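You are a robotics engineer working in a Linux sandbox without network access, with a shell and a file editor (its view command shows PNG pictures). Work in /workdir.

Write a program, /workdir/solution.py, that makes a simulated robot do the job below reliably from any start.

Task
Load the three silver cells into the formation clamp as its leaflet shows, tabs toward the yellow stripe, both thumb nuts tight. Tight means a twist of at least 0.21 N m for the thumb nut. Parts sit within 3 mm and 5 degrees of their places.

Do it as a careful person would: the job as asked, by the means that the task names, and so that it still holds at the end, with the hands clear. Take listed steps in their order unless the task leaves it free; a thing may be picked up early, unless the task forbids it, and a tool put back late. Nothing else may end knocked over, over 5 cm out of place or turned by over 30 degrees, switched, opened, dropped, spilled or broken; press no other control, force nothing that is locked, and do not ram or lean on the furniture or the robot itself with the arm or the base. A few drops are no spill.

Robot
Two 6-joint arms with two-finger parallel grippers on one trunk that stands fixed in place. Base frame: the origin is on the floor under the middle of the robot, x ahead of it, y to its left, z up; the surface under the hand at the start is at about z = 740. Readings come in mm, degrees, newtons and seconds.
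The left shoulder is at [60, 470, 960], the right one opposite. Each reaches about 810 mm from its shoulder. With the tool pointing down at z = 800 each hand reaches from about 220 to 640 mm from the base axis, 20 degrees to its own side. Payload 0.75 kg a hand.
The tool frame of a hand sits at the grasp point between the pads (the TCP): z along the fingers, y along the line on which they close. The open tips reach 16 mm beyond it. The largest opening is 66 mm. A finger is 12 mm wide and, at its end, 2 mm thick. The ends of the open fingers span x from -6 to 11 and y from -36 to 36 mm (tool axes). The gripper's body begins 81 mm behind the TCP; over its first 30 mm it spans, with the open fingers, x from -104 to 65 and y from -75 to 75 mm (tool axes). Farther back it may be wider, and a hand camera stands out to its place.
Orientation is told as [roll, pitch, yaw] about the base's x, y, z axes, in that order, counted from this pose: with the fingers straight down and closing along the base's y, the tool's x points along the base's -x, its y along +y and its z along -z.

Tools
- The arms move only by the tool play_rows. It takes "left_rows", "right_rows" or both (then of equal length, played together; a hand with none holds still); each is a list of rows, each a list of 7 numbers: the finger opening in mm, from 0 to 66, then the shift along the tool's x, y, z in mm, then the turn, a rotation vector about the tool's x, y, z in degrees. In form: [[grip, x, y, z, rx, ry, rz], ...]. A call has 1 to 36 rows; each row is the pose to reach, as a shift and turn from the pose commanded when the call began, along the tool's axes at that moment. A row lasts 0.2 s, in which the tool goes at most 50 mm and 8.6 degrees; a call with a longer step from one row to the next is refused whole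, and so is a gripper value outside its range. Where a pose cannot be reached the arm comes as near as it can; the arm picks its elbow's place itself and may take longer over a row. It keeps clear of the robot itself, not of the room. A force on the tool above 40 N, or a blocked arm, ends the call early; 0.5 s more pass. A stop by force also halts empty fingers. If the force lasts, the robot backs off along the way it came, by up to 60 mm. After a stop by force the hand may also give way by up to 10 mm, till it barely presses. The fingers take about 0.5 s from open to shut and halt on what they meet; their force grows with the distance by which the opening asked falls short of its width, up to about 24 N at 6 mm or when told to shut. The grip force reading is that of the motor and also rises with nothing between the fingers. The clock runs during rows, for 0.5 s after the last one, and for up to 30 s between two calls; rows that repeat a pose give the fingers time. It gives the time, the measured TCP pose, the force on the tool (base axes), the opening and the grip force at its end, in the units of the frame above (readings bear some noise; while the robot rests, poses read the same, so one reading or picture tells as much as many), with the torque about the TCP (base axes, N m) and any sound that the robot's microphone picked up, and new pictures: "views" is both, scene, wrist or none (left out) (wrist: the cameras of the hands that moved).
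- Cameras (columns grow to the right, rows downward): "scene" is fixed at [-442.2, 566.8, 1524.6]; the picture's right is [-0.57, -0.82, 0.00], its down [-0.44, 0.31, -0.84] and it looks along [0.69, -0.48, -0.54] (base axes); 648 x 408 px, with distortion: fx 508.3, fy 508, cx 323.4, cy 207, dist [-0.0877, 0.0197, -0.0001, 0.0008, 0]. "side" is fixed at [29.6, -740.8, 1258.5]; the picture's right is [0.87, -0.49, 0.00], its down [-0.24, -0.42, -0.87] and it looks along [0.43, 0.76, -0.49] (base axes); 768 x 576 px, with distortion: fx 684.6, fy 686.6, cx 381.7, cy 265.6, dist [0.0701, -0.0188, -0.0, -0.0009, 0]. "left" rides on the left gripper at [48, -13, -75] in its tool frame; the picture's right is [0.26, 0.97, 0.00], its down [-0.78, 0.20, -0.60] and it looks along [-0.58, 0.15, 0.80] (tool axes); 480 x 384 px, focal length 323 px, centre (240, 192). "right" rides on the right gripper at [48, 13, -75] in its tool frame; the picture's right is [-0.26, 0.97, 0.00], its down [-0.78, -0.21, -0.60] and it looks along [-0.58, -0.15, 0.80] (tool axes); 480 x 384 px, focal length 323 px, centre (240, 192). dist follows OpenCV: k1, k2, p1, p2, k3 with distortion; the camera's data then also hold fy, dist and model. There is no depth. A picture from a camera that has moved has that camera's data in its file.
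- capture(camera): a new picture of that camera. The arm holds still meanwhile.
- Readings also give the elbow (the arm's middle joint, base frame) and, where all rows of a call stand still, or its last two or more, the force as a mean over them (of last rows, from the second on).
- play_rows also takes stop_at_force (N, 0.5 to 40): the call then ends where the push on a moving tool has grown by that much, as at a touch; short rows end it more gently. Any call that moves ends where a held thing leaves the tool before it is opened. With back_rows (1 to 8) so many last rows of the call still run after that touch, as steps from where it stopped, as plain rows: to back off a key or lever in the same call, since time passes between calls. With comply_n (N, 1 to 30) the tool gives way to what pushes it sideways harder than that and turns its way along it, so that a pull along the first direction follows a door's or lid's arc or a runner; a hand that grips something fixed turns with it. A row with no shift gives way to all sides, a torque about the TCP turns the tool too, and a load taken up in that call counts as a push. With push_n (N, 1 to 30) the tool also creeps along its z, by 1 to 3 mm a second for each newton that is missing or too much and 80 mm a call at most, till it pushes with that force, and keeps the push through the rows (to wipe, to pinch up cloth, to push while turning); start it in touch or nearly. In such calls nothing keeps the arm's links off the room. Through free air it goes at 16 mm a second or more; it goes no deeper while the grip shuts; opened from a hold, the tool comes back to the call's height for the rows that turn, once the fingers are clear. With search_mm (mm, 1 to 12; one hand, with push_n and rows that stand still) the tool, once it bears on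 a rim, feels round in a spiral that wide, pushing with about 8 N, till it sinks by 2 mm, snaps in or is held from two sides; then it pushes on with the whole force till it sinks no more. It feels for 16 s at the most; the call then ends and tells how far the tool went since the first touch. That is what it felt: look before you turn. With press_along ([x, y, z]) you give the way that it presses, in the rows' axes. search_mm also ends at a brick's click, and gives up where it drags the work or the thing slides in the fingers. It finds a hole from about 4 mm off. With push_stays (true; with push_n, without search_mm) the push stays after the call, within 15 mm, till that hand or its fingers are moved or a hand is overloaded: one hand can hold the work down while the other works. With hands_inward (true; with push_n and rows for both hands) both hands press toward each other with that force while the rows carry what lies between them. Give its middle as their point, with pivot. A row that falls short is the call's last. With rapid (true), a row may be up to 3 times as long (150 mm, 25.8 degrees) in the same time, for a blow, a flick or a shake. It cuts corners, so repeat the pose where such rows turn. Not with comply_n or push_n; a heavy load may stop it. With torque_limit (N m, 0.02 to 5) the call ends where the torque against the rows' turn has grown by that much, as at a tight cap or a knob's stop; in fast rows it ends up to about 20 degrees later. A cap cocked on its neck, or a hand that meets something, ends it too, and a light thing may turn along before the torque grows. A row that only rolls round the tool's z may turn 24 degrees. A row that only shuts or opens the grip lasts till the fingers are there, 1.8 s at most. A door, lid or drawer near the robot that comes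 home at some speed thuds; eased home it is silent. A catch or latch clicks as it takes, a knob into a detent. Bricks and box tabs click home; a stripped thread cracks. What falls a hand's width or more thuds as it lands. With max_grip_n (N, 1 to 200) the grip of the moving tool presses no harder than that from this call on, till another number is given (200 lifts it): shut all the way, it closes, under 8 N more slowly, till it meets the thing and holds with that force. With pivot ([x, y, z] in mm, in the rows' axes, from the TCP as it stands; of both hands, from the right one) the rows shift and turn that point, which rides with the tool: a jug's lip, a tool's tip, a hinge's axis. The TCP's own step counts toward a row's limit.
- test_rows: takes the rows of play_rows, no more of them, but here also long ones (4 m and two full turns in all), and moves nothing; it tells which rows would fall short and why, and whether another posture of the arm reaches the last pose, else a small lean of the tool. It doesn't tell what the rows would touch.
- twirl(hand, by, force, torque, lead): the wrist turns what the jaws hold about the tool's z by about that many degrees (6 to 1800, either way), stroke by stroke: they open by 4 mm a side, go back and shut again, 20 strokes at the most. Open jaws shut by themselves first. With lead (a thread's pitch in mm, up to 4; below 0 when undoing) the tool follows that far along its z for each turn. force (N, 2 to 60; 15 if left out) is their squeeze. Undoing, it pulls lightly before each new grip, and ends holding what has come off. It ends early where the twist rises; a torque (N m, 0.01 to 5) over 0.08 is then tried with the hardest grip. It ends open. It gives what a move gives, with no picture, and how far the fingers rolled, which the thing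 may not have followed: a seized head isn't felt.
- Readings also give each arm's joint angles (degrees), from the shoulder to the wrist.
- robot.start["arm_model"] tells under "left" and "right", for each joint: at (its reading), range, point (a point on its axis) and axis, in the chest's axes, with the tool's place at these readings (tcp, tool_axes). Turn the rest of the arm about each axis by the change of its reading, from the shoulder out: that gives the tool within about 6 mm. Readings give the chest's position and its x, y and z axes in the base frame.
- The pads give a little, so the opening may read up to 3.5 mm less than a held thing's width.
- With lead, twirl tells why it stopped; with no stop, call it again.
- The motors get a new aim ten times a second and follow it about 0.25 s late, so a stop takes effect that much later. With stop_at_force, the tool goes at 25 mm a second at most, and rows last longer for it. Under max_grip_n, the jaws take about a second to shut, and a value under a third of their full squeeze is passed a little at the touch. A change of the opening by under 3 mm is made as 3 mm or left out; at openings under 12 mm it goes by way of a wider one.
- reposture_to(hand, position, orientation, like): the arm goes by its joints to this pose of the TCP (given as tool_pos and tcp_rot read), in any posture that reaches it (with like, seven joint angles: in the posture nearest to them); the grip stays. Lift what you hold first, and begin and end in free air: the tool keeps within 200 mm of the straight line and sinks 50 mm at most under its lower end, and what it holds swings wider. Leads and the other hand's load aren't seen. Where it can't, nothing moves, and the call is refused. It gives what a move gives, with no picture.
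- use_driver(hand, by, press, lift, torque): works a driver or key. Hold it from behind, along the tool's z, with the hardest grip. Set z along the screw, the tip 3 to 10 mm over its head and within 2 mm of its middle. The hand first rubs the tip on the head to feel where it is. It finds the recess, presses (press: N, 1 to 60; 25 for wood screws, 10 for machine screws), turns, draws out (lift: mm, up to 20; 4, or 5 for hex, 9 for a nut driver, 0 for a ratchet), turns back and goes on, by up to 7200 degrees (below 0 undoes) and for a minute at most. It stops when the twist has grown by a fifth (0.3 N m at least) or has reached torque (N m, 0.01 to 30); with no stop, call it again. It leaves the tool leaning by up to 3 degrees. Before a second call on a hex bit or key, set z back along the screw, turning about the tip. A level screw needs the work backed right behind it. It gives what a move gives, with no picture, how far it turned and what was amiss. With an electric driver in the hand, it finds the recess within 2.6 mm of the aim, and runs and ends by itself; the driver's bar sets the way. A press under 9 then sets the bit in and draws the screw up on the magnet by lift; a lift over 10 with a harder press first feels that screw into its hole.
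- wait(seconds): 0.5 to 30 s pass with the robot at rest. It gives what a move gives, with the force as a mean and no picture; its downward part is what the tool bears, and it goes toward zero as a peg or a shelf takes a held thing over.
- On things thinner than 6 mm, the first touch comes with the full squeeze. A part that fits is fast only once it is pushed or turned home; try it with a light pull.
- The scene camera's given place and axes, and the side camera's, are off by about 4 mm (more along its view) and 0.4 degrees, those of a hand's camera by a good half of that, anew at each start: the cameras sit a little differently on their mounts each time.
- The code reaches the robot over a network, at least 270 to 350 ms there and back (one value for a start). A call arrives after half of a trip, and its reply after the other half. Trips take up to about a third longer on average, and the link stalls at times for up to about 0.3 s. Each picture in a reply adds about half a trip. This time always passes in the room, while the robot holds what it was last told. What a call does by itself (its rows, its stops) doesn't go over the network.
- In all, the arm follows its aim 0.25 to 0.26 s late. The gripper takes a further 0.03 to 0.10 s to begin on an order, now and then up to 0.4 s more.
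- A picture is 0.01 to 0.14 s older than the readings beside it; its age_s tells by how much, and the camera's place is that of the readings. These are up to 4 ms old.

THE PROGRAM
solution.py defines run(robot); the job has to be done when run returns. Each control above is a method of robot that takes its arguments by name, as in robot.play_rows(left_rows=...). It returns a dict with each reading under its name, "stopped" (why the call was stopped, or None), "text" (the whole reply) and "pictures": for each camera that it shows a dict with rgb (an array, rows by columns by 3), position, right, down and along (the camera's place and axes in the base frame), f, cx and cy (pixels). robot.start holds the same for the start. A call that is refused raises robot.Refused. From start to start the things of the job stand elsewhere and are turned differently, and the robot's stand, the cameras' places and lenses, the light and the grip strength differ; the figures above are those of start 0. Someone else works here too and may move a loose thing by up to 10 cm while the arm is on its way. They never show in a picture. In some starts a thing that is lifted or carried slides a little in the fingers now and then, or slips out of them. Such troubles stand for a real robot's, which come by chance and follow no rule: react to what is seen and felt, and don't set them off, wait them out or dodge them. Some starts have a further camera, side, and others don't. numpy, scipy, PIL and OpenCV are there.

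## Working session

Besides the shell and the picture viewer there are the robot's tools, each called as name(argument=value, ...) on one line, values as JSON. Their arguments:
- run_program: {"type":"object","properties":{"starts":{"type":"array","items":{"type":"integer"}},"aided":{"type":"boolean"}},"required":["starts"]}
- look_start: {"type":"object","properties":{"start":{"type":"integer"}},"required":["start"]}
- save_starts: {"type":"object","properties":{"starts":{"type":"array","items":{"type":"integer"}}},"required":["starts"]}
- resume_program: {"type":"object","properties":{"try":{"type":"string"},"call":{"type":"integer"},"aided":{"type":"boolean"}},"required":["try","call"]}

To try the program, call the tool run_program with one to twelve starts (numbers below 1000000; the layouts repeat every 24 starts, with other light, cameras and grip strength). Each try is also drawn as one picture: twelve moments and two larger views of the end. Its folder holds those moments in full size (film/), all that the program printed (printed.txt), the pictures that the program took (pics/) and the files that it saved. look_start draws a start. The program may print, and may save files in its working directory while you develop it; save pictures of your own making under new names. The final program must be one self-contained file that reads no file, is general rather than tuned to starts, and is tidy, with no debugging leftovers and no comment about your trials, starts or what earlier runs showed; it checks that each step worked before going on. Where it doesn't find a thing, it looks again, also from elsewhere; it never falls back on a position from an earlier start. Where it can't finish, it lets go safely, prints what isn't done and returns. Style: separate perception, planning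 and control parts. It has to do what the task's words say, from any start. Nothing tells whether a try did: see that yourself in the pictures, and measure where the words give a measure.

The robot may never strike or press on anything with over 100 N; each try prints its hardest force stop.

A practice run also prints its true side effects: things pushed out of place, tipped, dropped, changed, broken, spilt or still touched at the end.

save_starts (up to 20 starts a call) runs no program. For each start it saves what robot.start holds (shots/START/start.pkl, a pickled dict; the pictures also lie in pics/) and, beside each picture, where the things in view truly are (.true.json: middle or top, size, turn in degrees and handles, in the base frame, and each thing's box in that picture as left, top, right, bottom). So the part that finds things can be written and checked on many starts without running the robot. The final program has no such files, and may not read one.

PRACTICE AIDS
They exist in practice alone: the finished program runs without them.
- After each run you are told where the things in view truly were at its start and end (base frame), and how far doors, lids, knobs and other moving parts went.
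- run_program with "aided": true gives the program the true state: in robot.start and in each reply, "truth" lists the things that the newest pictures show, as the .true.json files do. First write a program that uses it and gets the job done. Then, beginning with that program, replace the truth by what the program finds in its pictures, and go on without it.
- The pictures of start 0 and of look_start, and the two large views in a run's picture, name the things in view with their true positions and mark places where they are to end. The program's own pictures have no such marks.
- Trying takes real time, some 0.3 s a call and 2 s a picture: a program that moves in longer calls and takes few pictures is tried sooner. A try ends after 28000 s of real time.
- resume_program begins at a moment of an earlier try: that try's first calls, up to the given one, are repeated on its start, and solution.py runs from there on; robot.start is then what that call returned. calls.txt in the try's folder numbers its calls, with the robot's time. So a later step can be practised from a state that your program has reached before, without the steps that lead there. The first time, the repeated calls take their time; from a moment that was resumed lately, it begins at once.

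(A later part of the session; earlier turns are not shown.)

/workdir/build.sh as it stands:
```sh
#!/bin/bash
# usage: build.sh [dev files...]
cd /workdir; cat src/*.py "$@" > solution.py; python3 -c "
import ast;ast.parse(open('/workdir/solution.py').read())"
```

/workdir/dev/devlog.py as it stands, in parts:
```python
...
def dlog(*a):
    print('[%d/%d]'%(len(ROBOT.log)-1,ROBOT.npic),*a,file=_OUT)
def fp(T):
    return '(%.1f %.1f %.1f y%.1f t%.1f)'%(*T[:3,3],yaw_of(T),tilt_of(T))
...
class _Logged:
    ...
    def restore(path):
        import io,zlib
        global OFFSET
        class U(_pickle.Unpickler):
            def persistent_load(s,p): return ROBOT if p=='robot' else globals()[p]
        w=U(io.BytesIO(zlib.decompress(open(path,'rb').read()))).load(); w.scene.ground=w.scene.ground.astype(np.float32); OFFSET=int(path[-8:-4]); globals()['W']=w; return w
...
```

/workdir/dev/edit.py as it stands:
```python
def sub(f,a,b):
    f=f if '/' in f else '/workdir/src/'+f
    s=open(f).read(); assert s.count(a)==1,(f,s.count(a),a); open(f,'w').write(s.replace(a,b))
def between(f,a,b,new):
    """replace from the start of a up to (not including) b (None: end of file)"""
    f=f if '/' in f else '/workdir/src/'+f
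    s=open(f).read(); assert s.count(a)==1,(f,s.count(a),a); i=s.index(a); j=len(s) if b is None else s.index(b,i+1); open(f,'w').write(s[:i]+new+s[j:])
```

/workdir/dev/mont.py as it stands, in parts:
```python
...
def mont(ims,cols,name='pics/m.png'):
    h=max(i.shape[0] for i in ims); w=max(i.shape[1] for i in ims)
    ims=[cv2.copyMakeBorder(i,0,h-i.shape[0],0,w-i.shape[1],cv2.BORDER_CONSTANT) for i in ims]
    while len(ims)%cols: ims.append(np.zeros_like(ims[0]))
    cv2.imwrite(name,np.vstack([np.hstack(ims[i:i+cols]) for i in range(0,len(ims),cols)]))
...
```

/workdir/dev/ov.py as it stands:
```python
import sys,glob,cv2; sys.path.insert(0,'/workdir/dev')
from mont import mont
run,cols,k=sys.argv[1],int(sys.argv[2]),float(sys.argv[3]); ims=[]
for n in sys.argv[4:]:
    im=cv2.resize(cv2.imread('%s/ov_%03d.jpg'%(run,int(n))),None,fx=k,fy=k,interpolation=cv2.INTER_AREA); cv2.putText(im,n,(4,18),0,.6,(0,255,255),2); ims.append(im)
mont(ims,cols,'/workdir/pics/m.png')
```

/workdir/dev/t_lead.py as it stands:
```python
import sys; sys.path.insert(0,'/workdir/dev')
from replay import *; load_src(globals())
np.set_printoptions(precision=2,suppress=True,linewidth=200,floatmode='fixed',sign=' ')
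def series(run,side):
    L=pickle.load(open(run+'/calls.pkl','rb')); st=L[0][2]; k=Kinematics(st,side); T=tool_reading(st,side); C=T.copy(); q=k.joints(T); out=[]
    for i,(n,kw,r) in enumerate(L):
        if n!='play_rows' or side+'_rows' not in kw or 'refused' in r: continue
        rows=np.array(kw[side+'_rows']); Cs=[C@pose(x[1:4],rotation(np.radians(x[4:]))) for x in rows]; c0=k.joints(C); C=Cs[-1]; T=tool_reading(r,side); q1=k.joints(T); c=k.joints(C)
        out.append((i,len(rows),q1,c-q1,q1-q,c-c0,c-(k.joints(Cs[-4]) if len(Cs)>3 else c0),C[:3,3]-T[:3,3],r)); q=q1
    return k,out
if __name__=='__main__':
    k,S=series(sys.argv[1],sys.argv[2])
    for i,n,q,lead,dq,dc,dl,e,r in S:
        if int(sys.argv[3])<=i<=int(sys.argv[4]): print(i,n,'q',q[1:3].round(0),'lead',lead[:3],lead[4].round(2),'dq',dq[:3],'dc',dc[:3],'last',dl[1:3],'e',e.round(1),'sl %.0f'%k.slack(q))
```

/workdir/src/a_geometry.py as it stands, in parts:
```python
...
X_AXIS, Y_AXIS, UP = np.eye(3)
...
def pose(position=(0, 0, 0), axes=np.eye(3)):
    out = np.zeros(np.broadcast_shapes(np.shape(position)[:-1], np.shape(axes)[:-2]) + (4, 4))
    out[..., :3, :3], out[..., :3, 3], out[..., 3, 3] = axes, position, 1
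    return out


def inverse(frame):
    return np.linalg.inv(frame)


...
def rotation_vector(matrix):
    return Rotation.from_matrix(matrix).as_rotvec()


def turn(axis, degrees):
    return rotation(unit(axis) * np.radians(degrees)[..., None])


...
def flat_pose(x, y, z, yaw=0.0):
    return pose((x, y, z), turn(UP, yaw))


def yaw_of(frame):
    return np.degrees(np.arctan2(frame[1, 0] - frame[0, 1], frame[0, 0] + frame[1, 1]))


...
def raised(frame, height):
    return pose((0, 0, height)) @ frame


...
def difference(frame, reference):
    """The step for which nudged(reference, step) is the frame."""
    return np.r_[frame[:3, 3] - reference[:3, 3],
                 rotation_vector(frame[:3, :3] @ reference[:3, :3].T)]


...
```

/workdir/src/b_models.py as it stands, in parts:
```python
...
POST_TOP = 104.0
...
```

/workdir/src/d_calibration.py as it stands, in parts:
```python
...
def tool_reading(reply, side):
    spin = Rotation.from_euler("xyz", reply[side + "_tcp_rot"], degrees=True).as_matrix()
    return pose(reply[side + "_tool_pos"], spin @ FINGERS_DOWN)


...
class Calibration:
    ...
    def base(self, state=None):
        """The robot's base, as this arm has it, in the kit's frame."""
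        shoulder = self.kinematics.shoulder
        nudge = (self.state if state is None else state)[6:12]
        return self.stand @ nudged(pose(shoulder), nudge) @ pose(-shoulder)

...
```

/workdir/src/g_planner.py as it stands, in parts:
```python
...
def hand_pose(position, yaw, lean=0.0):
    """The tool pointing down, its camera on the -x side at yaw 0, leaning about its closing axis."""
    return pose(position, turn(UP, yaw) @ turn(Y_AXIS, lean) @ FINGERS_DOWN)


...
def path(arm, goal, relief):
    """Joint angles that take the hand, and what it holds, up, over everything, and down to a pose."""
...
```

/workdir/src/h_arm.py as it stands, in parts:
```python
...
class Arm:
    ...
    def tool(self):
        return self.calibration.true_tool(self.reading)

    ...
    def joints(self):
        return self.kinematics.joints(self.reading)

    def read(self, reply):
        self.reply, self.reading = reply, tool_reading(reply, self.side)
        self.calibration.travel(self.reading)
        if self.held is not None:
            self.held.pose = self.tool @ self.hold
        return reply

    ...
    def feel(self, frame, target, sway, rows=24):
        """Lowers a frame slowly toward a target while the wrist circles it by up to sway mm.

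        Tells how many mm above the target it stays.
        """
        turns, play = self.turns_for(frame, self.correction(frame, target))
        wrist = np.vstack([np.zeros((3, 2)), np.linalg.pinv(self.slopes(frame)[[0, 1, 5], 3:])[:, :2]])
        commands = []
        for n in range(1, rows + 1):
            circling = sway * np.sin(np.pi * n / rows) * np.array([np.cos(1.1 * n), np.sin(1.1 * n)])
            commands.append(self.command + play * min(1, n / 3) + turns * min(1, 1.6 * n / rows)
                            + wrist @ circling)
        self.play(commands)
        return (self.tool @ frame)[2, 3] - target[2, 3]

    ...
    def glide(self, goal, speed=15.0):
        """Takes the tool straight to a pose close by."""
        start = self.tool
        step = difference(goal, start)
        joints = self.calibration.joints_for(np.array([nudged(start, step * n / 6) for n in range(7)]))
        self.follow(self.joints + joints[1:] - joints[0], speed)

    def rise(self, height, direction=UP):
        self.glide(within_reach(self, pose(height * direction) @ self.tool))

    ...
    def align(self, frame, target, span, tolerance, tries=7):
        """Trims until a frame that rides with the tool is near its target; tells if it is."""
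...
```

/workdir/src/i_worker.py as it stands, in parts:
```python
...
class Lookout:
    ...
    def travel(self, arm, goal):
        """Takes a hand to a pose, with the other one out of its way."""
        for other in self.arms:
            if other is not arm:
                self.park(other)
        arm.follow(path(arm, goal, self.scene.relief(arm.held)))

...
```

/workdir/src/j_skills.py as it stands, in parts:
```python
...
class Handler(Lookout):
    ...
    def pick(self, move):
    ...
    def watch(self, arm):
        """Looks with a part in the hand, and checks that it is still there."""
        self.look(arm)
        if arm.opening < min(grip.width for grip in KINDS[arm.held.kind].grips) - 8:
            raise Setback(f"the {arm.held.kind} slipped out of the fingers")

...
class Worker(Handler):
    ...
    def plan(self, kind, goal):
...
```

```bash
cd /workdir && python3 dev/ov.py runs/015_start11 2 0.6 17 18 19 20; sed -n '/CKPT.*carrier.*26/,$p' runs/015_start11/log.txt | grep -E "plan|feel|glide|held|align" | cut -c1-130 | head -22
```

```text
[83/28] plan === carrier left grip(-37, 30, 4.5) lean 20 skew 0 cost 5.2 final True (-116.5 215.4 -0.6 y0.0 t0.2) -> (-1.3 -0.7 26
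[87/29] glide [2.2, -0.8, -0.5] [-0.2, 0.3, 0.1] (1 calls)
[91/30] align True [-0.0, -0.7, 0.1] [0.7, 0.5, 0.1] (3 calls)
[92/30] glide [1.3, -2.6, 1.7] [0.1, 0.0, -0.2] (1 calls)
[95/30] glide [-0.9, 1.2, -1.4] [0.0, 0.0, 0.2] (1 calls)
[96/31]   held 62/63 change [1.3, 0.1, -0.1] [-0.4, 0.9, -0.1] open 53.2
[98/32]   held 43/56 change [0.2, 0.0, -0.4] [0.1, 0.9, -0.0] open 53.2
[99/32] glide [-0.2, 0.1, -1.2] [0.1, 0.1, -0.1] (1 calls)
[100/33]   held 44/56 change [0.3, 0.1, -0.3] [0.7, 0.2, 0.4] open 53.2
[100/33] align True [-0.2, -0.1, 1.2] [0.9, -0.2, -0.2] (0 calls)
[101/33] feel [0.3, 1.0, -3.7] [0.7, 0.6, 0.0] z=93.3 F=[-3.8, 4.1, -0.6] (1 calls)
[102/34]   held 42/54 change [-0.2, -0.1, 0.3] [-0.5, -0.2, -0.4] open 53.2
[103/34] glide [1.0, 0.3, 0.6] [-0.1, -0.1, -0.1] (1 calls)
[104/35]   held 54/64 change [-2.6, -0.1, 4.4] [-1.7, -10.0, -0.9] open 53.5
[105/35] feel [-0.6, -0.0, 2.1] [-0.4, 5.7, 0.3] z=24.1 F=[-0.6, 2.0, 4.0] (1 calls)
[106/36]   held 50/63 change [-1.8, 0.0, 1.4] [-0.8, -6.3, -0.2] open 53.5
[109/36] glide [-0.5, 1.7, -6.9] [0.7, 0.4, 0.3] (1 calls)
[110/37] plan === cell right grip(0, -12.0, 2) lean 16 skew 0 cost 2.6 final True (-12.8 -175.5 6.5 y0.2 t0.1) -> (-2.3 -0.8 34.0 
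[114/38] glide [0.8, 1.1, -0.7] [0.2, -0.2, -0.1] (1 calls)
[115/39] align True [0.3, 0.7, -1.2] [0.6, -0.3, 0.1] (0 calls)
[116/39] glide [0.5, -0.1, -0.3] [0.1, -0.1, 0.1] (1 calls)
[119/39] glide [-2.1, -1.1, -4.0] [-0.4, 0.9, 0.0] (1 calls)
```

View /workdir/pics/m.png

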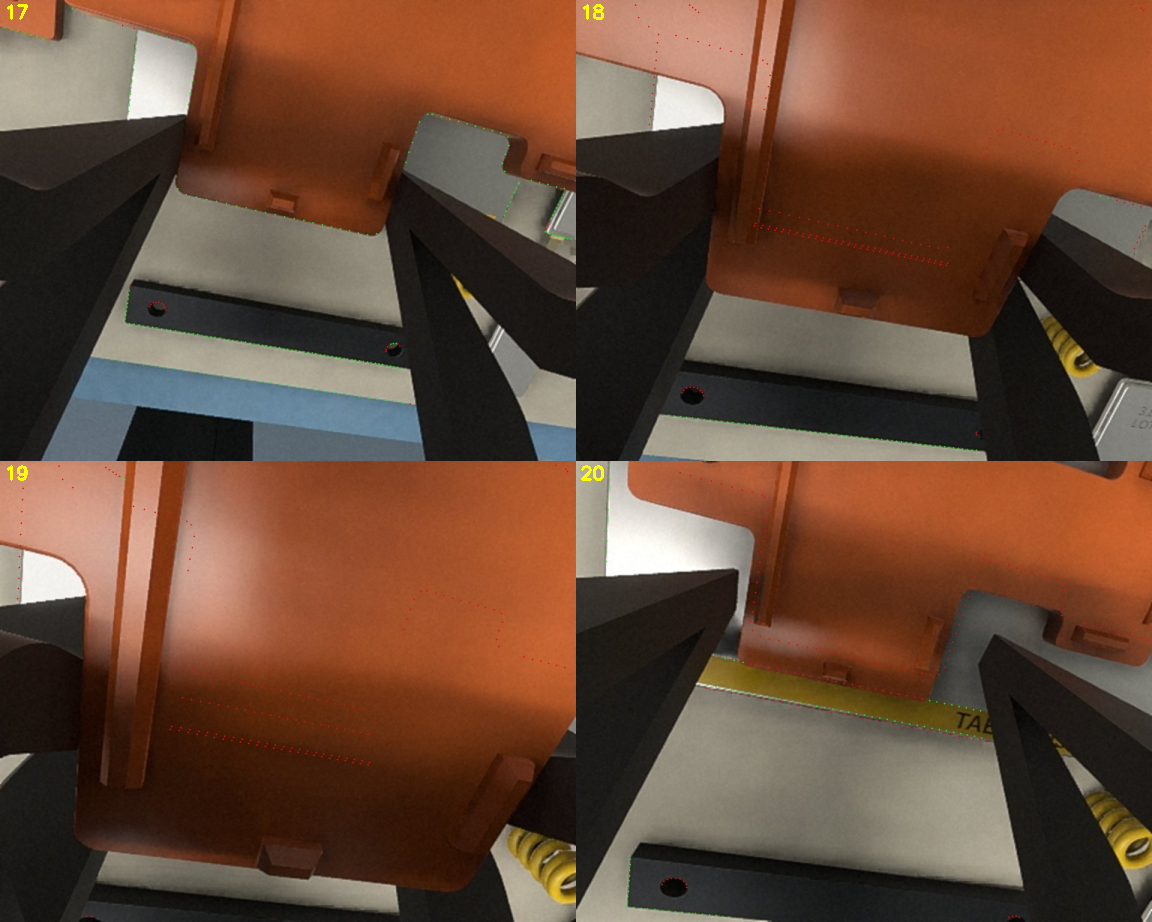

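```bash
cd /workdir && cat > dev/exp8.py <<'E'
def run(robot):
    w=restore('/workdir/runs/015_start11/ck_0026.bin')
    place=lambda: flat_pose(*w.scene.base.pose[:2,3],14,yaw_of(w.scene.base.pose))
    move=w.plan('carrier',place()); w.pick(move); arm=move.grasp.arm
    over=lambda h: raised(place(),h-14)
    w.travel(arm, over(POST_TOP + 20) @ inverse(arm.hold))
    for _ in range(4):
        w.watch(arm); arm.glide(over(POST_TOP + 7) @ inverse(arm.hold)); w.watch(arm)
        arm.align(arm.hold, over(POST_TOP + 5), 70, 1.3)
        if arm.feel(arm.hold, over(POST_TOP - 7), 2.5) < 4.5: break
        arm.rise(12)
    w.watch(arm)
    def note(): dlog('   lead',(arm.command-arm.joints).round(2).tolist(),arm.reply['left_wrist_force'])
    for rep,(steps,speed) in enumerate([((85,75,65,55,45,35,22),4),((45,70,88),8),((66,44,22),4),((45,70,88),8),((22,),4),((45,70,88),8),((22,),8)]):
        dlog('REP',rep)
        for z in steps:
            arm.glide(over(z)@inverse(arm.hold),speed); w.watch(arm); note()
E
./build.sh dev/exp8.py dev/devlog.py; head -30 runs/015_start11/calls.txt | tail -5 | cut -c1-150
```

```text
26 60.5 s play_rows
27 78.1 s play_rows
28 78.4 s capture
29 80.3 s play_rows
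30 80.7 s capture
```

resume_program(try="015_start11", call=26)

```text
start 11: the program crashed; ended at 120 s after 34 calls; force stops 1, the hardest at 40 N; side effects: clamp carrier2 is still touched; picture: runs/016_start11/film.png
truly, at the start (base frame, mm): cell carrier middle [357.0, 185.0, 754.0], turned -90.0 degrees; bare pouch cell middle [346.0, -205.0, 758.0], turned -90.0 degrees; cell carrier middle [465.0, 185.0, 754.0], turned -90.0 degrees; bare pouch cell middle [454.0, -205.0, 758.0], turned -90.0 degrees; cell carrier middle [573.0, 185.0, 754.0], turned -90.0 degrees; bare pouch cell middle [562.0, -205.0, 758.0], turned -90.0 degrees; pressure plate middle [585.0, -30.0, 752.0], turned -90.0 degrees; die spring middle [335.0, -339.0, 760.0], turned -123.0 degrees; die spring middle [398.0, -117.0, 760.0], turned 74.0 degrees; bridge bar middle [340.0, -30.0, 752.0], turned -90.0 degrees; thumb nut middle [469.0, -335.0, 755.0], turned 178.0 degrees; thumb nut middle [594.0, -342.0, 755.0], turned -25.0 degrees; clamp base middle [471.0, -30.0, 800.0], turned -90.0 degrees; clamp kit board middle [465.0, -30.0, 748.0], turned -90.0 degrees; work t-shirt middle [484.0, -494.0, 786.0], its own corners (two of the hem, then the upper outer ends) [[442.0, -591.0, 742.0], [460.0, -560.0, 741.0], [523.0, -591.0, 770.0], [510.0, -589.0, 744.0]], the middle of its top edge [506.0, -435.0, 819.0], 12% lying open
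truly, at the end (base frame, mm): cell carrier middle [357.0, 185.0, 754.0], turned -90.0 degrees; bare pouch cell middle [346.0, -205.0, 758.0], turned -90.0 degrees; cell carrier middle [465.0, 185.0, 754.0], turned -90.0 degrees; bare pouch cell middle [454.0, -205.0, 758.0], turned -90.0 degrees; cell carrier middle [473.0, -31.0, 840.0], turned -90.0 degrees; bare pouch cell middle [562.0, -205.0, 758.0], turned -90.0 degrees; pressure plate middle [585.0, -30.0, 752.0], turned -90.0 degrees; die spring middle [335.0, -339.0, 760.0], turned -123.0 degrees; die spring middle [398.0, -117.0, 760.0], turned 74.0 degrees; bridge bar middle [340.0, -30.0, 752.0], turned -90.0 degrees; thumb nut middle [469.0, -335.0, 755.0], turned 178.0 degrees; thumb nut middle [594.0, -342.0, 755.0], turned -25.0 degrees; clamp base middle [471.0, -30.0, 800.0], turned -90.0 degrees; clamp kit board middle [465.0, -30.0, 748.0], turned -90.0 degrees; work t-shirt middle [484.0, -494.0, 786.0], its own corners (two of the hem, then the upper outer ends) [[442.0, -591.0, 742.0], [460.0, -560.0, 741.0], [523.0, -591.0, 770.0], [510.0, -589.0, 744.0]], the middle of its top edge [506.0, -435.0, 819.0], 12% lying open; clamp leaflet middle [785.0, -81.0, 873.0], turned -92.0 degrees
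cpu 3
Traceback (most recent call last):
  File "solution.py", line 1947, in run
    try: _run(r)
         ~~~~^^^
  File "solution.py", line 1854, in run
    arm.glide(over(z)@inverse(arm.hold),speed); w.watch(arm); note()
    ~~~~~~~~~^^^^^^^^^^^^^^^^^^^^^^^^^^^^^^^^^
  File "solution.py", line 1905, in g
    n=len(ROBOT.log); r=f(self,*a,**k); dlog(name,fmt(self,r,*a,**k),'(%d calls)'%(len(ROBOT.log)-n)); return r
                        ~^^^^^^^^^^^^^
  File "solution.py", line 1514, in glide
    self.follow(self.joints + joints[1:] - joints[0], speed)
    ~~~~~~~~~~~^^^^^^^^^^^^^^^^^^^^^^^^^^^^^^^^^^^^^^^^^^^^^
  File "solution.py", line 1451, in follow
    raise Setback(f"the {self.side} arm was stopped: {stopped}")
<run_path>.Setback: the left arm was stopped: stopped in row 2 (left hand): the force on the tool passed its limit at 40 N (the readings are from after the stop); the commanded pose is now the measured one
```

```bash
cd /workdir && sed -n '/feel/,$p' runs/016_start11/log.txt | grep -v "^  *File\|^    " | cut -c1-190 | head -40
```

```text
[17/5] feel [4.6, -0.1, 6.9] [-0.0, 0.1, 0.1] z=103.9 F=[3.5, -4.9, 5.4] (1 calls)
[18/5] glide [1.0, -1.1, -2.8] [-0.2, -0.1, -0.0] (1 calls)
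[19/6]   held 61/62 change [0.4, -0.0, -0.9] [0.0, 1.5, -0.0] open 53.5
[19/6] look l (-31 29 116) corr -0.3 0.1 0.1 boa 36/36 bas 24/24 car 17/17 car 61/62 cel 22/24 bar 84/99 | car(5.7 -1.2 114.5 y0.0 t1.6)
[20/6] glide [-0.3, 1.2, -2.2] [0.2, -0.0, 0.2] (1 calls)
[21/7]   held 62/62 change [0.2, -0.0, -0.3] [0.2, 0.6, -0.0] open 53.5
[21/7] look l (-37 31 111) corr -0.1 0.1 -0.0 boa 35/35 bas 21/22 car 62/62 cel 24/24 bar 77/95 | car(0.0 1.2 109.1 y0.2 t0.7)
[23/7] align True [1.2, -0.5, 2.1] [-0.2, -1.1, -0.2] (2 calls)
[24/7] feel [0.5, -0.1, 4.0] [-0.2, -0.6, 0.3] z=101.0 F=[-1.1, -0.9, 0.7] (1 calls)
[25/8]   held 63/63 change [-0.1, 0.0, 0.1] [-0.2, -0.2, -0.1] open 53.5
[25/8] look l (-36 30 103) corr 0.0 0.0 -0.2 boa 34/34 bas 22/22 car 63/63 cel 23/23 bar 80/95 | car(0.6 -0.4 100.6 y0.2 t0.6)
[25/8] REP 0
[26/8] glide [0.3, -0.2, 4.0] [-0.2, -0.2, 0.1] (1 calls)
[27/9]   held 63/63 change [-0.1, -0.0, 0.2] [-0.1, -0.3, -0.1] open 53.5
[27/9] look l (-36 30 92) corr -0.1 -0.1 0.1 boa 33/33 bas 21/21 car 63/63 cel 15/17 bar 74/91 | car(0.4 -0.5 89.1 y0.0 t0.4)
[27/9]    lead [-0.28, -0.39, -0.31, -0.05, -0.17, -0.06] [-3.8, 3.2, 2.7]
[28/9] glide [0.2, -0.8, 9.5] [-0.2, -0.6, 0.1] (1 calls)
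[29/10]   held 63/64 change [1.2, -0.1, -3.7] [-0.5, 5.1, -0.2] open 53.5
[29/10] look l (-36 29 87) corr 0.0 0.1 -0.2 boa 33/33 bas 20/20 car 63/64 bar 76/90 | car(0.6 -0.7 88.6 y0.1 t5.7)
[29/10]    lead [-0.12, -0.23, -0.22, 0.06, -0.36, 0.21] [-4.6, 4.3, 8.5]
[30/10] glide [0.8, -0.5, 15.1] [-0.2, -0.6, 0.2] (1 calls)
[31/11]   held 59/60 change [1.4, -0.0, -7.3] [-0.5, 9.7, -0.2] open 53.5
[31/11] look l (-36 29 83) corr -0.3 0.0 0.3 boa 32/32 bas 26/27 car 59/60 bar 72/87 | bas(-0.1 -0.4 0.0 y-0.1 t0.0) car(0.6 -0.7 88.2 y0.1 t10.2)
[31/11]    lead [-0.35, -0.14, -0.58, 0.22, -0.43, -0.36] [-20.3, 22.9, 16.8]
[32/11] glide [4.6, -2.3, 20.6] [-1.7, -1.4, 0.0] (1 calls)
[33/12]   held 58/60 change [-2.1, -0.1, -11.5] [1.3, 8.9, -0.1] open 53.5
[33/12] look l (-33 28 77) corr -0.5 0.8 -0.1 boa 32/32 bas 36/46 car 58/60 bar 67/79 | bas(0.0 -0.8 0.1 y-0.1 t0.0) car(1.2 -1.7 88.5 y0.0 t10.3)
[33/12]    lead [-0.22, 1.45, -3.37, 0.08, 1.46, -0.29] [-18.6, 19.7, 15.0]
[34/12] STOPPED play_rows stopped in row 2 (left hand): the force on the tool passed its limit at 40 N (the readings are from after the stop); the commanded pose is now the measured one
[34/12] TEXT play_rows stops so far: 1, the hardest at 40 N | stopped in row 2 (left hand): the force on the tool passed its limit at 40 N (the readings are from after the stop); the command
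[34/12] Traceback (most recent call last):
<run_path>.Setback: the left arm was stopped: stopped in row 2 (left hand): the force on the tool passed its limit at 40 N (the readings are from after the stop); the commanded pose is now t
```

```bash
cd /workdir && python3 - <<'E'
import cv2,glob,sys
sys.path.insert(0,'dev')
from mont import mont
fs=sorted(glob.glob('runs/00[567]_start11/pics/*.png'))
print(len(fs))
ims=[]
for f in fs:
    if 'left' in f or 'right' in f:
        im=cv2.resize(cv2.imread(f),None,fx=.3,fy=.3,interpolation=cv2.INTER_AREA); cv2.putText(im,f[7]+':'+f.split('/')[-1][:5],(2,12),0,.45,(0,255,255),1); ims.append(im)
mont(ims[:70],10,'pics/m.png')
E
```

```text
81
```

View /workdir/pics/m.png

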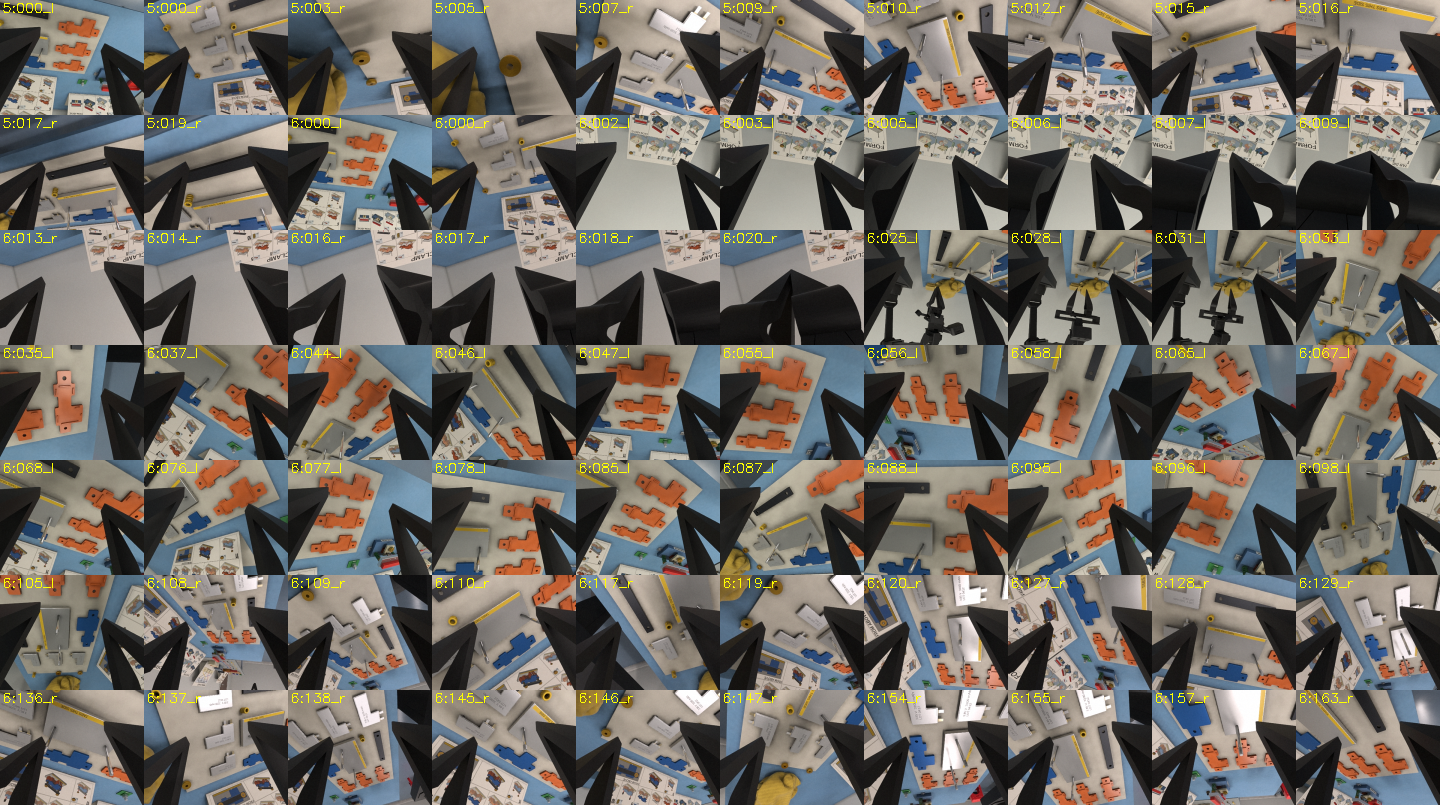

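```bash
cd /workdir && python3 - <<'E'
import cv2,glob,sys
sys.path.insert(0,'dev')
from mont import mont
ims=[]
for f,(x,y) in (('5_start11/pics/012_right',(190,240)),('5_start11/pics/016_right',(140,170)),('6_start11/pics/095_left',(215,280)),('6_start11/pics/128_right',(355,230))):
    im=cv2.imread('runs/00'+f+'.png')[max(0,y-85):y+85,max(0,x-45):x+45]; ims.append(cv2.resize(im,(315,595),interpolation=cv2.INTER_CUBIC))
mont(ims,4,'pics/m.png')
E
```

```text
(no output)
```

View /workdir/pics/m.png

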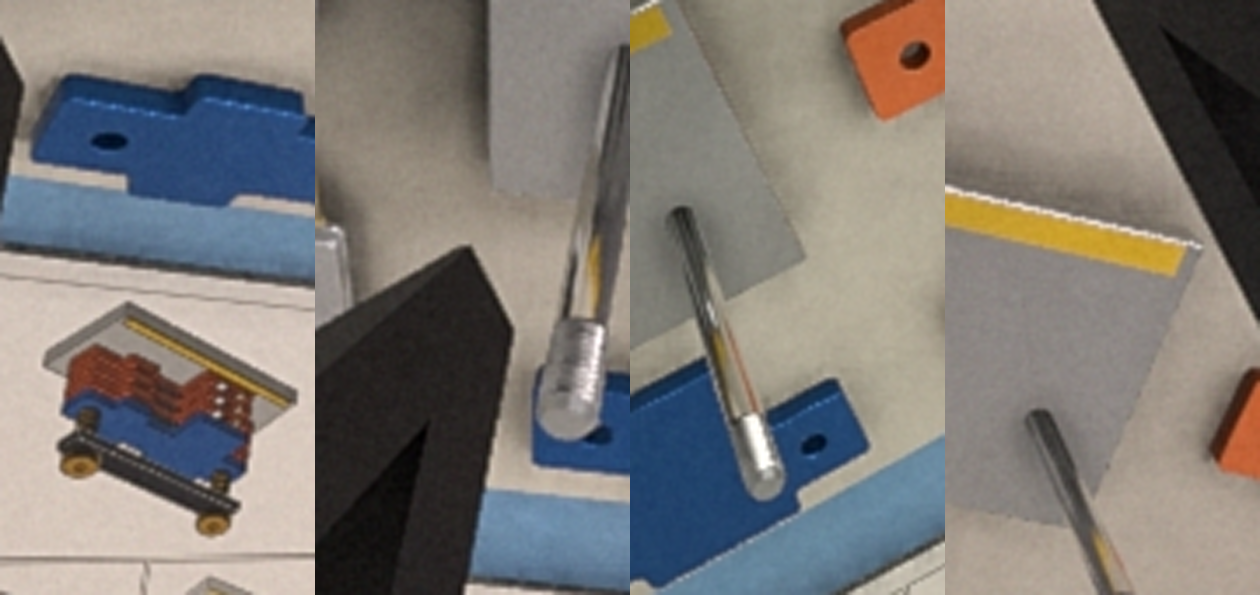

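```bash
cd /workdir && python3 - <<'E'
import sys; sys.path.insert(0,'dev')
from edit import *
sub('h_arm.py','''            circling = sway * np.sin(np.pi * n / rows) * np.array([np.cos(1.1 * n), np.sin(1.1 * n)])
''','''            circling = sway * PATTERN(n, rows)
''')
E
cat > dev/exp8.py <<'E'
circle=lambda n,rows: np.sin(np.pi * n / rows) * np.array([np.cos(1.1 * n), np.sin(1.1 * n)])
rosette=lambda n,rows: min(1,n/2,(rows-n)/2)*np.sin(1.2*n)*np.array([np.cos(.3*n),np.sin(.3*n)])
PATTERN=circle
def run(robot):
    global PATTERN
    w=restore('/workdir/runs/015_start11/ck_0026.bin')
    place=lambda: flat_pose(*w.scene.base.pose[:2,3],14,yaw_of(w.scene.base.pose))
    move=w.plan('carrier',place()); w.pick(move); arm=move.grasp.arm
    over=lambda h: raised(place(),h-14)
    w.travel(arm, over(POST_TOP + 20) @ inverse(arm.hold))
    for _ in range(4):
        w.watch(arm); arm.glide(over(POST_TOP + 7) @ inverse(arm.hold)); w.watch(arm)
        arm.align(arm.hold, over(POST_TOP + 5), 70, 1.3)
        if arm.feel(arm.hold, over(POST_TOP - 7), 2.5) < 4.5: break
        arm.rise(12)
    w.watch(arm)
    for rep in range(15):
        PATTERN,sway=[(circle,2.5),(rosette,3),(rosette,0)][rep%3]
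        arm.glide(over(95)@inverse(arm.hold),6); w.watch(arm); t0=arm.hold; z0=arm.held.pose[2,3]
        arm.feel(arm.hold,over(83),sway); w.watch(arm)
        dlog('RESULT',rep%3,'from %.1f'%z0,fp(arm.held.pose),'slip %.1f'%np.degrees(difference(arm.hold,t0)[4]))
E
./build.sh dev/exp8.py dev/devlog.py
```

```text
(no output)
```

resume_program(try="015_start11", call=26)

```text
start 11: the program ran to its end; ended at 234 s after 83 calls; force stops 0; side effects: clamp carrier2 is still touched; clamp carrier2 does not stay where it was left; picture: runs/017_start11/film.png
truly, at the start (base frame, mm): cell carrier middle [357.0, 185.0, 754.0], turned -90.0 degrees; bare pouch cell middle [346.0, -205.0, 758.0], turned -90.0 degrees; cell carrier middle [465.0, 185.0, 754.0], turned -90.0 degrees; bare pouch cell middle [454.0, -205.0, 758.0], turned -90.0 degrees; cell carrier middle [573.0, 185.0, 754.0], turned -90.0 degrees; bare pouch cell middle [562.0, -205.0, 758.0], turned -90.0 degrees; pressure plate middle [585.0, -30.0, 752.0], turned -90.0 degrees; die spring middle [335.0, -339.0, 760.0], turned -123.0 degrees; die spring middle [398.0, -117.0, 760.0], turned 74.0 degrees; bridge bar middle [340.0, -30.0, 752.0], turned -90.0 degrees; thumb nut middle [469.0, -335.0, 755.0], turned 178.0 degrees; thumb nut middle [594.0, -342.0, 755.0], turned -25.0 degrees; clamp base middle [471.0, -30.0, 800.0], turned -90.0 degrees; clamp kit board middle [465.0, -30.0, 748.0], turned -90.0 degrees; work t-shirt middle [484.0, -494.0, 786.0], its own corners (two of the hem, then the upper outer ends) [[442.0, -591.0, 742.0], [460.0, -560.0, 741.0], [523.0, -591.0, 770.0], [510.0, -589.0, 744.0]], the middle of its top edge [506.0, -435.0,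 819.0], 12% lying open
truly, at the end (base frame, mm): cell carrier middle [357.0, 185.0, 754.0], turned -90.0 degrees; bare pouch cell middle [346.0, -205.0, 758.0], turned -90.0 degrees; cell carrier middle [465.0, 185.0, 754.0], turned -90.0 degrees; bare pouch cell middle [454.0, -205.0, 758.0], turned -90.0 degrees; cell carrier middle [474.0, -34.0, 855.0], turned -91.0 degrees; bare pouch cell middle [562.0, -205.0, 758.0], turned -90.0 degrees; pressure plate middle [585.0, -30.0, 752.0], turned -90.0 degrees; die spring middle [335.0, -339.0, 760.0], turned -123.0 degrees; die spring middle [398.0, -117.0, 760.0], turned 74.0 degrees; bridge bar middle [340.0, -30.0, 752.0], turned -90.0 degrees; thumb nut middle [469.0, -335.0, 755.0], turned 178.0 degrees; thumb nut middle [594.0, -342.0, 755.0], turned -25.0 degrees; clamp base middle [471.0, -30.0, 800.0], turned -90.0 degrees; clamp kit board middle [465.0, -30.0, 748.0], turned -90.0 degrees; work t-shirt middle [484.0, -494.0, 786.0], its own corners (two of the hem, then the upper outer ends) [[442.0, -591.0, 742.0], [460.0, -560.0, 741.0], [523.0, -591.0, 770.0], [510.0, -589.0, 744.0]], the middle of its top edge [506.0, -435.0, 819.0], 12% lying open; clamp leaflet middle [785.0, -81.0, 873.0], turned -92.0 degrees
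cpu 9
```

```bash
cd /workdir && r=$(ls -d runs/* | tail -1); grep -m2 feel $r/log.txt; grep -E "RESULT|STOP" $r/log.txt | cut -c1-150
```

```text
[16/5] feel [3.1, -0.8, 4.8] [-0.6, -0.6, -0.4] z=101.8 F=[-11.4, 14.9, 2.5] (1 calls)
[22/7] feel [-0.6, 1.5, -2.7] [0.1, 0.6, 0.3] z=94.3 F=[0.9, -2.5, 1.6] (1 calls)
[27/10] RESULT 0 from 94.4 (-0.1 0.0 82.7 y-0.1 t0.1) slip 0.2
[31/12] RESULT 1 from 88.4 (-0.5 -0.1 86.1 y-0.5 t0.1) slip -0.0
[35/14] RESULT 2 from 91.2 (-0.3 -0.7 88.1 y-0.4 t0.7) slip 0.1
[39/16] RESULT 0 from 101.1 (-0.3 -0.4 84.2 y-0.1 t0.2) slip -0.0
[43/18] RESULT 1 from 89.6 (0.0 -0.6 89.1 y-0.3 t0.7) slip 0.4
[47/20] RESULT 2 from 94.9 (-0.8 0.8 87.2 y-0.1 t0.2) slip -0.1
[51/22] RESULT 0 from 92.3 (-1.1 0.9 87.7 y0.1 t0.3) slip 0.1
[55/24] RESULT 1 from 89.3 (0.3 0.2 90.4 y-0.1 t0.2) slip -0.0
[59/26] RESULT 2 from 97.7 (0.3 -0.6 92.7 y-0.1 t0.1) slip -0.3
[63/28] RESULT 0 from 92.9 (-0.2 -0.7 91.3 y-0.2 t0.1) slip -0.1
[67/30] RESULT 1 from 90.7 (0.3 -0.6 92.5 y-0.0 t0.4) slip 0.1
[71/32] RESULT 2 from 96.8 (0.2 -0.7 94.5 y-0.2 t0.3) slip -0.3
[75/34] RESULT 0 from 94.4 (0.3 -0.9 94.4 y0.1 t0.5) slip 0.2
[79/36] RESULT 1 from 101.4 (-0.2 -0.7 88.9 y0.1 t1.6) slip 1.8
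[83/38] RESULT 2 from 105.1 (1.8 -3.5 105.0 y-0.3 t19.2) slip 18.3
```

```bash
cd /workdir && python3 dev/t_lead.py runs/017_start11 left 12 70 | cut -c1-170
```

```text
13 3 q [ 50.00  49.00] lead [-0.34  0.62 -1.42] -0.31 dq [-0.81  1.88 -1.62] dc [-1.35  1.86 -1.69] last [ 1.86 -1.69] e [ 5.10 -3.30  1.70] sl 32
15 2 q [ 50.00  48.00] lead [-0.29  0.44 -1.05] -0.61 dq [-0.26  0.44 -0.62] dc [-0.22  0.27 -0.25] last [ 0.27 -0.25] e [ 4.40 -3.60  1.60] sl 31
16 24 q [ 51.00  48.00] lead [-0.04  0.84 -0.85] -0.07 dq [-0.35  0.55  0.44] dc [-0.10  0.94  0.64] last [-0.00 -0.00] e [ 0.60 -2.40 -4.10] sl 32
17 3 q [ 51.00  46.00] lead [-0.01 -0.95 -0.41] -0.56 dq [-0.04  0.09 -1.96] dc [-0.01 -1.69 -1.51] last [-1.69 -1.51] e [ 1.70 -4.60 12.70] sl 28
19 3 q [ 52.00  43.00] lead [-0.34  0.30 -0.84] -0.38 dq [-0.36  1.30 -3.44] dc [-0.68  2.56 -3.87] last [ 2.56 -3.87] e [ 3.40 -2.30  1.50] sl 23
21 2 q [ 52.00  43.00] lead [-0.16  0.45 -0.54] -0.33 dq [-0.19  0.10  0.15] dc [-0.01  0.24  0.45] last [ 0.24  0.45] e [ 2.20 -1.40 -1.50] sl 23
22 24 q [ 53.00  44.00] lead [-0.16  0.47 -1.09] -0.04 dq [ 0.01  0.86  1.29] dc [ 0.01  0.88  0.75] last [ 0.00 -0.00] e [ 2.70 -2.50  1.20] sl 25
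24 3 q [ 53.00  44.00] lead [ 0.15  0.20 -0.76] -0.76 dq [ 0.03  0.08 -0.11] dc [ 0.34 -0.18  0.22] last [-0.18  0.22] e [ 1.30 -5.70  2.50] sl 25
26 24 q [ 54.00  46.00] lead [ 0.15  0.48 -1.16] -0.25 dq [ 0.04  0.59  1.16] dc [ 0.04  0.87  0.76] last [-0.00 -0.00] e [ 0.90 -5.40  1.60] sl 27
28 5 q [ 54.00  44.00] lead [ 0.14 -0.96 -1.10] -0.26 dq [ 0.09  0.08 -1.38] dc [ 0.07 -1.37 -1.32] last [-0.81 -0.91] e [ 1.90 -7.20 16.50] sl 25
30 24 q [ 53.00  46.00] lead [ 0.11 -0.55 -1.13] -0.16 dq [-0.01 -0.39  1.40] dc [-0.03  0.02  1.37] last [ 0.00  0.00] e [ 1.40 -6.60 12.20] sl 27
32 4 q [ 53.00  44.00] lead [ 0.07 -1.27 -1.20] -0.31 dq [-0.02 -0.00 -1.09] dc [-0.06 -0.72 -1.16] last [-0.59 -1.03] e [ 3.00 -7.60 20.40] sl 25
34 24 q [ 53.00  46.00] lead [ 0.08 -0.71 -1.16] -0.17 dq [-0.04 -0.53  1.86] dc [-0.03  0.03  1.90] last [ 0.00  0.00] e [ 2.40 -6.50 14.20] sl 28
36 4 q [ 53.00  43.00] lead [ 0.19 -0.02 -0.21] -1.3 dq [-0.03  0.39 -3.41] dc [ 0.07  1.07 -2.46] last [ 0.85 -2.06] e [ 0.80 -6.10  2.00] sl 23
38 24 q [ 54.00  45.00] lead [ 0.17  0.60 -1.28] -0.27 dq [ 0.04  0.59  2.07] dc [ 0.03  1.22  1.00] last [-0.00 -0.00] e [ 0.90 -5.70  1.00] sl 26
40 4 q [ 54.00  44.00] lead [ 0.31 -1.32 -0.88] -0.51 dq [ 0.01 -0.19 -0.68] dc [ 0.15 -2.11 -0.28] last [-1.42 -0.66] e [ 1.20 -8.50 19.20] sl 25
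42 24 q [ 53.00  46.00] lead [ 0.25 -0.54 -1.13] -0.13 dq [ 0.10 -0.73  1.79] dc [ 0.04  0.04  1.55] last [ 0.00  0.00] e [ 0.40 -7.30 12.10] sl 28
44 4 q [ 53.00  45.00] lead [ 0.03  0.08 -1.62] 0.11 dq [-0.01  0.05 -1.33] dc [-0.24  0.67 -1.82] last [ 0.49 -1.76] e [ 1.60 -6.20  8.10] sl 26
46 24 q [ 53.00  45.00] lead [ 0.09  0.47 -1.09] -0.52 dq [-0.05  0.48  0.38] dc [ 0.01  0.86  0.92] last [ 0.00  0.00] e [ 1.00 -6.00  1.30] sl 26
48 4 q [ 53.00  44.00] lead [ 0.16 -0.63 -1.27] -0.04 dq [-0.06  0.03 -1.04] dc [ 0.01 -1.08 -1.23] last [-0.53 -0.83] e [ 1.60 -6.70 13.90] sl 25
50 24 q [ 53.00  45.00] lead [ 0.17  0.33 -1.45] -0.24 dq [ 0.01 -0.05  0.97] dc [ 0.03  0.91  0.79] last [-0.00 -0.00] e [ 1.60 -6.60  4.90] sl 26
52 4 q [ 53.00  44.00] lead [ 0.34 -0.28 -2.11] 0.5 dq [ 0.05  0.12 -0.59] dc [ 0.22 -0.49 -1.25] last [ 0.03 -1.16] e [ 1.10 -8.30 14.80] sl 25
54 24 q [ 54.00  44.00] lead [ 0.30  0.07 -1.04] -0.39 dq [ 0.06  0.14 -0.32] dc [ 0.02  0.50  0.75] last [ 0.00  0.00] e [-0.50 -7.20  5.20] sl 25
56 3 q [ 53.00  43.00] lead [ 0.22 -0.65 -1.17] -0.39 dq [ 0.06 -0.15 -1.11] dc [-0.03 -0.87 -1.24] last [-0.87 -1.24] e [ 0.90 -8.00 13.60] sl 23
58 24 q [ 53.00  44.00] lead [ 0.27  0.50 -1.07] -0.64 dq [-0.03  0.07  0.84] dc [ 0.01  1.22  0.93] last [ 0.00  0.00] e [-0.10 -7.20  1.00] sl 24
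60 3 q [ 53.00  44.00] lead [ 0.27 -0.69 -1.38] 0.09 dq [ 0.02 -0.00 -0.10] dc [ 0.02 -1.19 -0.41] last [-1.19 -0.41] e [ 0.70 -7.40 15.10] sl 24
62 24 q [ 53.00  44.00] lead [ 0.23  0.17 -0.96] -0.41 dq [ 0.02  0.02  0.33] dc [-0.02  0.88  0.75] last [-0.00 -0.00] e [-0.00 -6.30  3.70] sl 25
64 3 q [ 53.00  44.00] lead [ 0.17 -0.58 -2.10] 0.46 dq [ 0.02 -0.03  0.07] dc [-0.04 -0.78 -1.06] last [-0.78 -1.06] e [ 2.10 -8.10 17.80] sl 25
66 24 q [ 53.00  44.00] lead [ 0.11  0.14 -1.30] -0.18 dq [ 0.05 -0.07  0.00] dc [-0.02  0.66  0.80] last [ 0.00  0.00] e [ 0.50 -6.50  5.70] sl 25
68 3 q [ 53.00  43.00] lead [-0.12 -0.34 -1.66] -0.14 dq [-0.05 -0.08 -0.81] dc [-0.28 -0.56 -1.17] last [-0.56 -1.17] e [ 4.10 -6.20 13.00] sl 24
70 24 q [ 53.00  44.00] lead [ 0.01  0.63 -1.19] -0.73 dq [-0.12 -0.01  0.48] dc [ 0.01  0.96  0.94] last [ 0.00  0.00] e [ 3.30 -5.30  0.60] sl 24
```

```bash
cd /workdir && cat > dev/exp9.py <<'E'
def run(robot):
    w=restore('/workdir/runs/015_start11/ck_0026.bin'); arm=w.arms[1]; K=arm.kinematics
    w.travel(arm,hand_pose((-37,30,170),180,-20) if 0 else raised(w.plan('carrier',flat_pose(0,0,14)).grasp.tool,150))
    C=K.tool(arm.command); res={}
    def go(Ts):
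        nonlocal C
        rows=[]
        for T in Ts: s=inverse(C)@T; rows.append([66.,*s[:3,3].tolist(),*np.degrees(rotation_vector(s[:3,:3])).tolist()])
        r=robot.play_rows(left_rows=rows); C=Ts[-1]; T=tool_reading(r,'left'); return np.r_[K.joints(C)-K.joints(T),difference(T,C)[:3]]
    home=C.copy(); Z=lambda z,x=0: pose((x,0,z))@home
    for rep in range(9):
        for mode in 'ABCDEF':
            go([Z(10),Z(20),Z(30)]); go([Z(22),Z(15),Z(9)])
            base=[Z(6),Z(3),Z(0)]
            Ts={'A':base,'B':base+[Z(0)]*5,'C':[Z(6),Z(3),Z(.25),Z(.2),Z(.15),Z(.1),Z(.05),Z(0)],'D':[Z(9-9*n/18) for n in range(1,19)],
                'E':base+[Z(0,x) for x in(1,-.8,.6,-.4,.2,0)],'F':[Z(0)]}[mode]
            res.setdefault(mode,[]).append(go(Ts))
    for m,E in res.items(): E=np.array(E); dlog('RESULT',m,'mean',E.mean(0).round(2).tolist(),'sd',E.std(0).round(2).tolist())
E
./build.sh dev/exp9.py dev/devlog.py
```

```text
(no output)
```

resume_program(try="015_start11", call=26)

```text
start 11: the program ran to its end; ended at 354 s after 163 calls; force stops 0; side effects: none; picture: runs/018_start11/film.png
truly, at the start (base frame, mm): cell carrier middle [357.0, 185.0, 754.0], turned -90.0 degrees; bare pouch cell middle [346.0, -205.0, 758.0], turned -90.0 degrees; cell carrier middle [465.0, 185.0, 754.0], turned -90.0 degrees; bare pouch cell middle [454.0, -205.0, 758.0], turned -90.0 degrees; cell carrier middle [573.0, 185.0, 754.0], turned -90.0 degrees; bare pouch cell middle [562.0, -205.0, 758.0], turned -90.0 degrees; pressure plate middle [585.0, -30.0, 752.0], turned -90.0 degrees; die spring middle [335.0, -339.0, 760.0], turned -123.0 degrees; die spring middle [398.0, -117.0, 760.0], turned 74.0 degrees; bridge bar middle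 [340.0, -30.0, 752.0], turned -90.0 degrees; thumb nut middle [469.0, -335.0, 755.0], turned 178.0 degrees; thumb nut middle [594.0, -342.0, 755.0], turned -25.0 degrees; clamp base middle [471.0, -30.0, 800.0], turned -90.0 degrees; clamp kit board middle [465.0, -30.0, 748.0], turned -90.0 degrees; work t-shirt middle [484.0, -494.0, 786.0], its own corners (two of the hem, then the upper outer ends) [[442.0, -591.0, 742.0], [460.0, -560.0, 741.0], [523.0, -591.0, 770.0], [510.0, -589.0, 744.0]], the middle of its top edge [506.0, -435.0, 819.0], 12% lying open
truly, at the end (base frame, mm): cell carrier middle [357.0, 185.0, 754.0], turned -90.0 degrees; bare pouch cell middle [346.0, -205.0, 758.0], turned -90.0 degrees; cell carrier middle [465.0, 185.0, 754.0], turned -90.0 degrees; bare pouch cell middle [454.0, -205.0, 758.0], turned -90.0 degrees; cell carrier middle [573.0, 185.0, 754.0], turned -90.0 degrees; bare pouch cell middle [562.0, -205.0, 758.0], turned -90.0 degrees; pressure plate middle [585.0, -30.0, 752.0], turned -90.0 degrees; die spring middle [335.0, -339.0, 760.0], turned -123.0 degrees; bridge bar middle [340.0, -30.0, 752.0], turned -90.0 degrees; thumb nut middle [469.0, -335.0, 755.0], turned 178.0 degrees; thumb nut middle [594.0, -342.0, 755.0], turned -25.0 degrees; clamp base middle [471.0, -30.0, 800.0], turned -90.0 degrees; clamp kit board middle [465.0, -30.0, 748.0], turned -90.0 degrees; work t-shirt middle [484.0, -494.0, 786.0], its own corners (two of the hem, then the upper outer ends) [[442.0, -591.0, 742.0], [460.0, -560.0, 741.0], [523.0, -591.0, 770.0], [510.0, -589.0, 744.0]], the middle of its top edge [506.0, -435.0, 819.0], 12% lying open; clamp leaflet middle [785.0, -81.0, 873.0], turned -92.0 degrees; new anvil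 middle [715.0, 300.0, 759.0], turned -90.0 degrees
cpu 1
```

```bash
cd /workdir && r=$(ls -d runs/* | tail -1); grep -E "RESULT|STOP" $r/log.txt | cut -c1-190
```

```text
[163/0] RESULT A mean [0.05, -1.61, 0.37, -0.26, -0.35, 0.52, -0.96, 0.88, -15.15] sd [0.04, 0.22, 0.37, 0.05, 0.24, 0.1, 0.5, 0.59, 3.15]
[163/0] RESULT B mean [0.04, -1.64, 0.09, -0.24, -0.19, 0.48, -1.31, 1.29, -16.98] sd [0.02, 0.22, 0.54, 0.04, 0.32, 0.11, 0.58, 0.76, 3.57]
[163/0] RESULT C mean [0.04, -1.68, 0.33, -0.27, -0.33, 0.5, -1.08, 0.98, -16.15] sd [0.02, 0.17, 0.29, 0.03, 0.15, 0.06, 0.34, 0.44, 1.58]
[163/0] RESULT D mean [0.04, -1.64, 0.18, -0.25, -0.26, 0.48, -1.23, 1.19, -16.54] sd [0.03, 0.12, 0.19, 0.03, 0.15, 0.04, 0.24, 0.25, 1.55]
[163/0] RESULT E mean [0.03, -1.69, -0.1, -0.23, -0.14, 0.39, -1.63, 1.71, -18.65] sd [0.02, 0.18, 0.27, 0.04, 0.16, 0.06, 0.27, 0.39, 1.18]
[163/0] RESULT F mean [0.03, -1.75, 0.3, -0.26, -0.35, 0.51, -1.35, 1.09, -17.02] sd [0.02, 0.21, 0.4, 0.04, 0.24, 0.09, 0.39, 0.6, 2.82]
```

```bash
cd /workdir && python3 - <<'E'
s=open('dev/exp9.py').read()
i=s.index("    for rep in range(9)"); j=s.index("    for m,E in res")
s=s[:i]+'''    base=[Z(6),Z(3)]
    modes={'plain':base+[Z(0)],
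      't3':base+[Z(.05*n) for n in (2,1,0)],
      't6':base+[Z(.05*n) for n in range(5,-1,-1)],
      't12':base+[Z(.05*n) for n in range(11,-1,-1)],
      't6fine':base+[Z(.004*n) for n in range(5,-1,-1)],
      't6big':base+[Z(.3*n) for n in range(5,-1,-1)],
      'rot6':base+[Z(0)@pose(axes=turn(UP,.3*n)) for n in range(5,-1,-1)]}
    for rep in range(14):
        for mode,Ts in modes.items():
            go([Z(12),Z(24),Z(30),Z(22),Z(15),Z(9)]); res.setdefault(mode,[]).append(go(Ts))
'''+s[j:]
open('dev/exp9.py','w').write(s)
E
./build.sh dev/exp9.py dev/devlog.py
```

```text
(no output)
```

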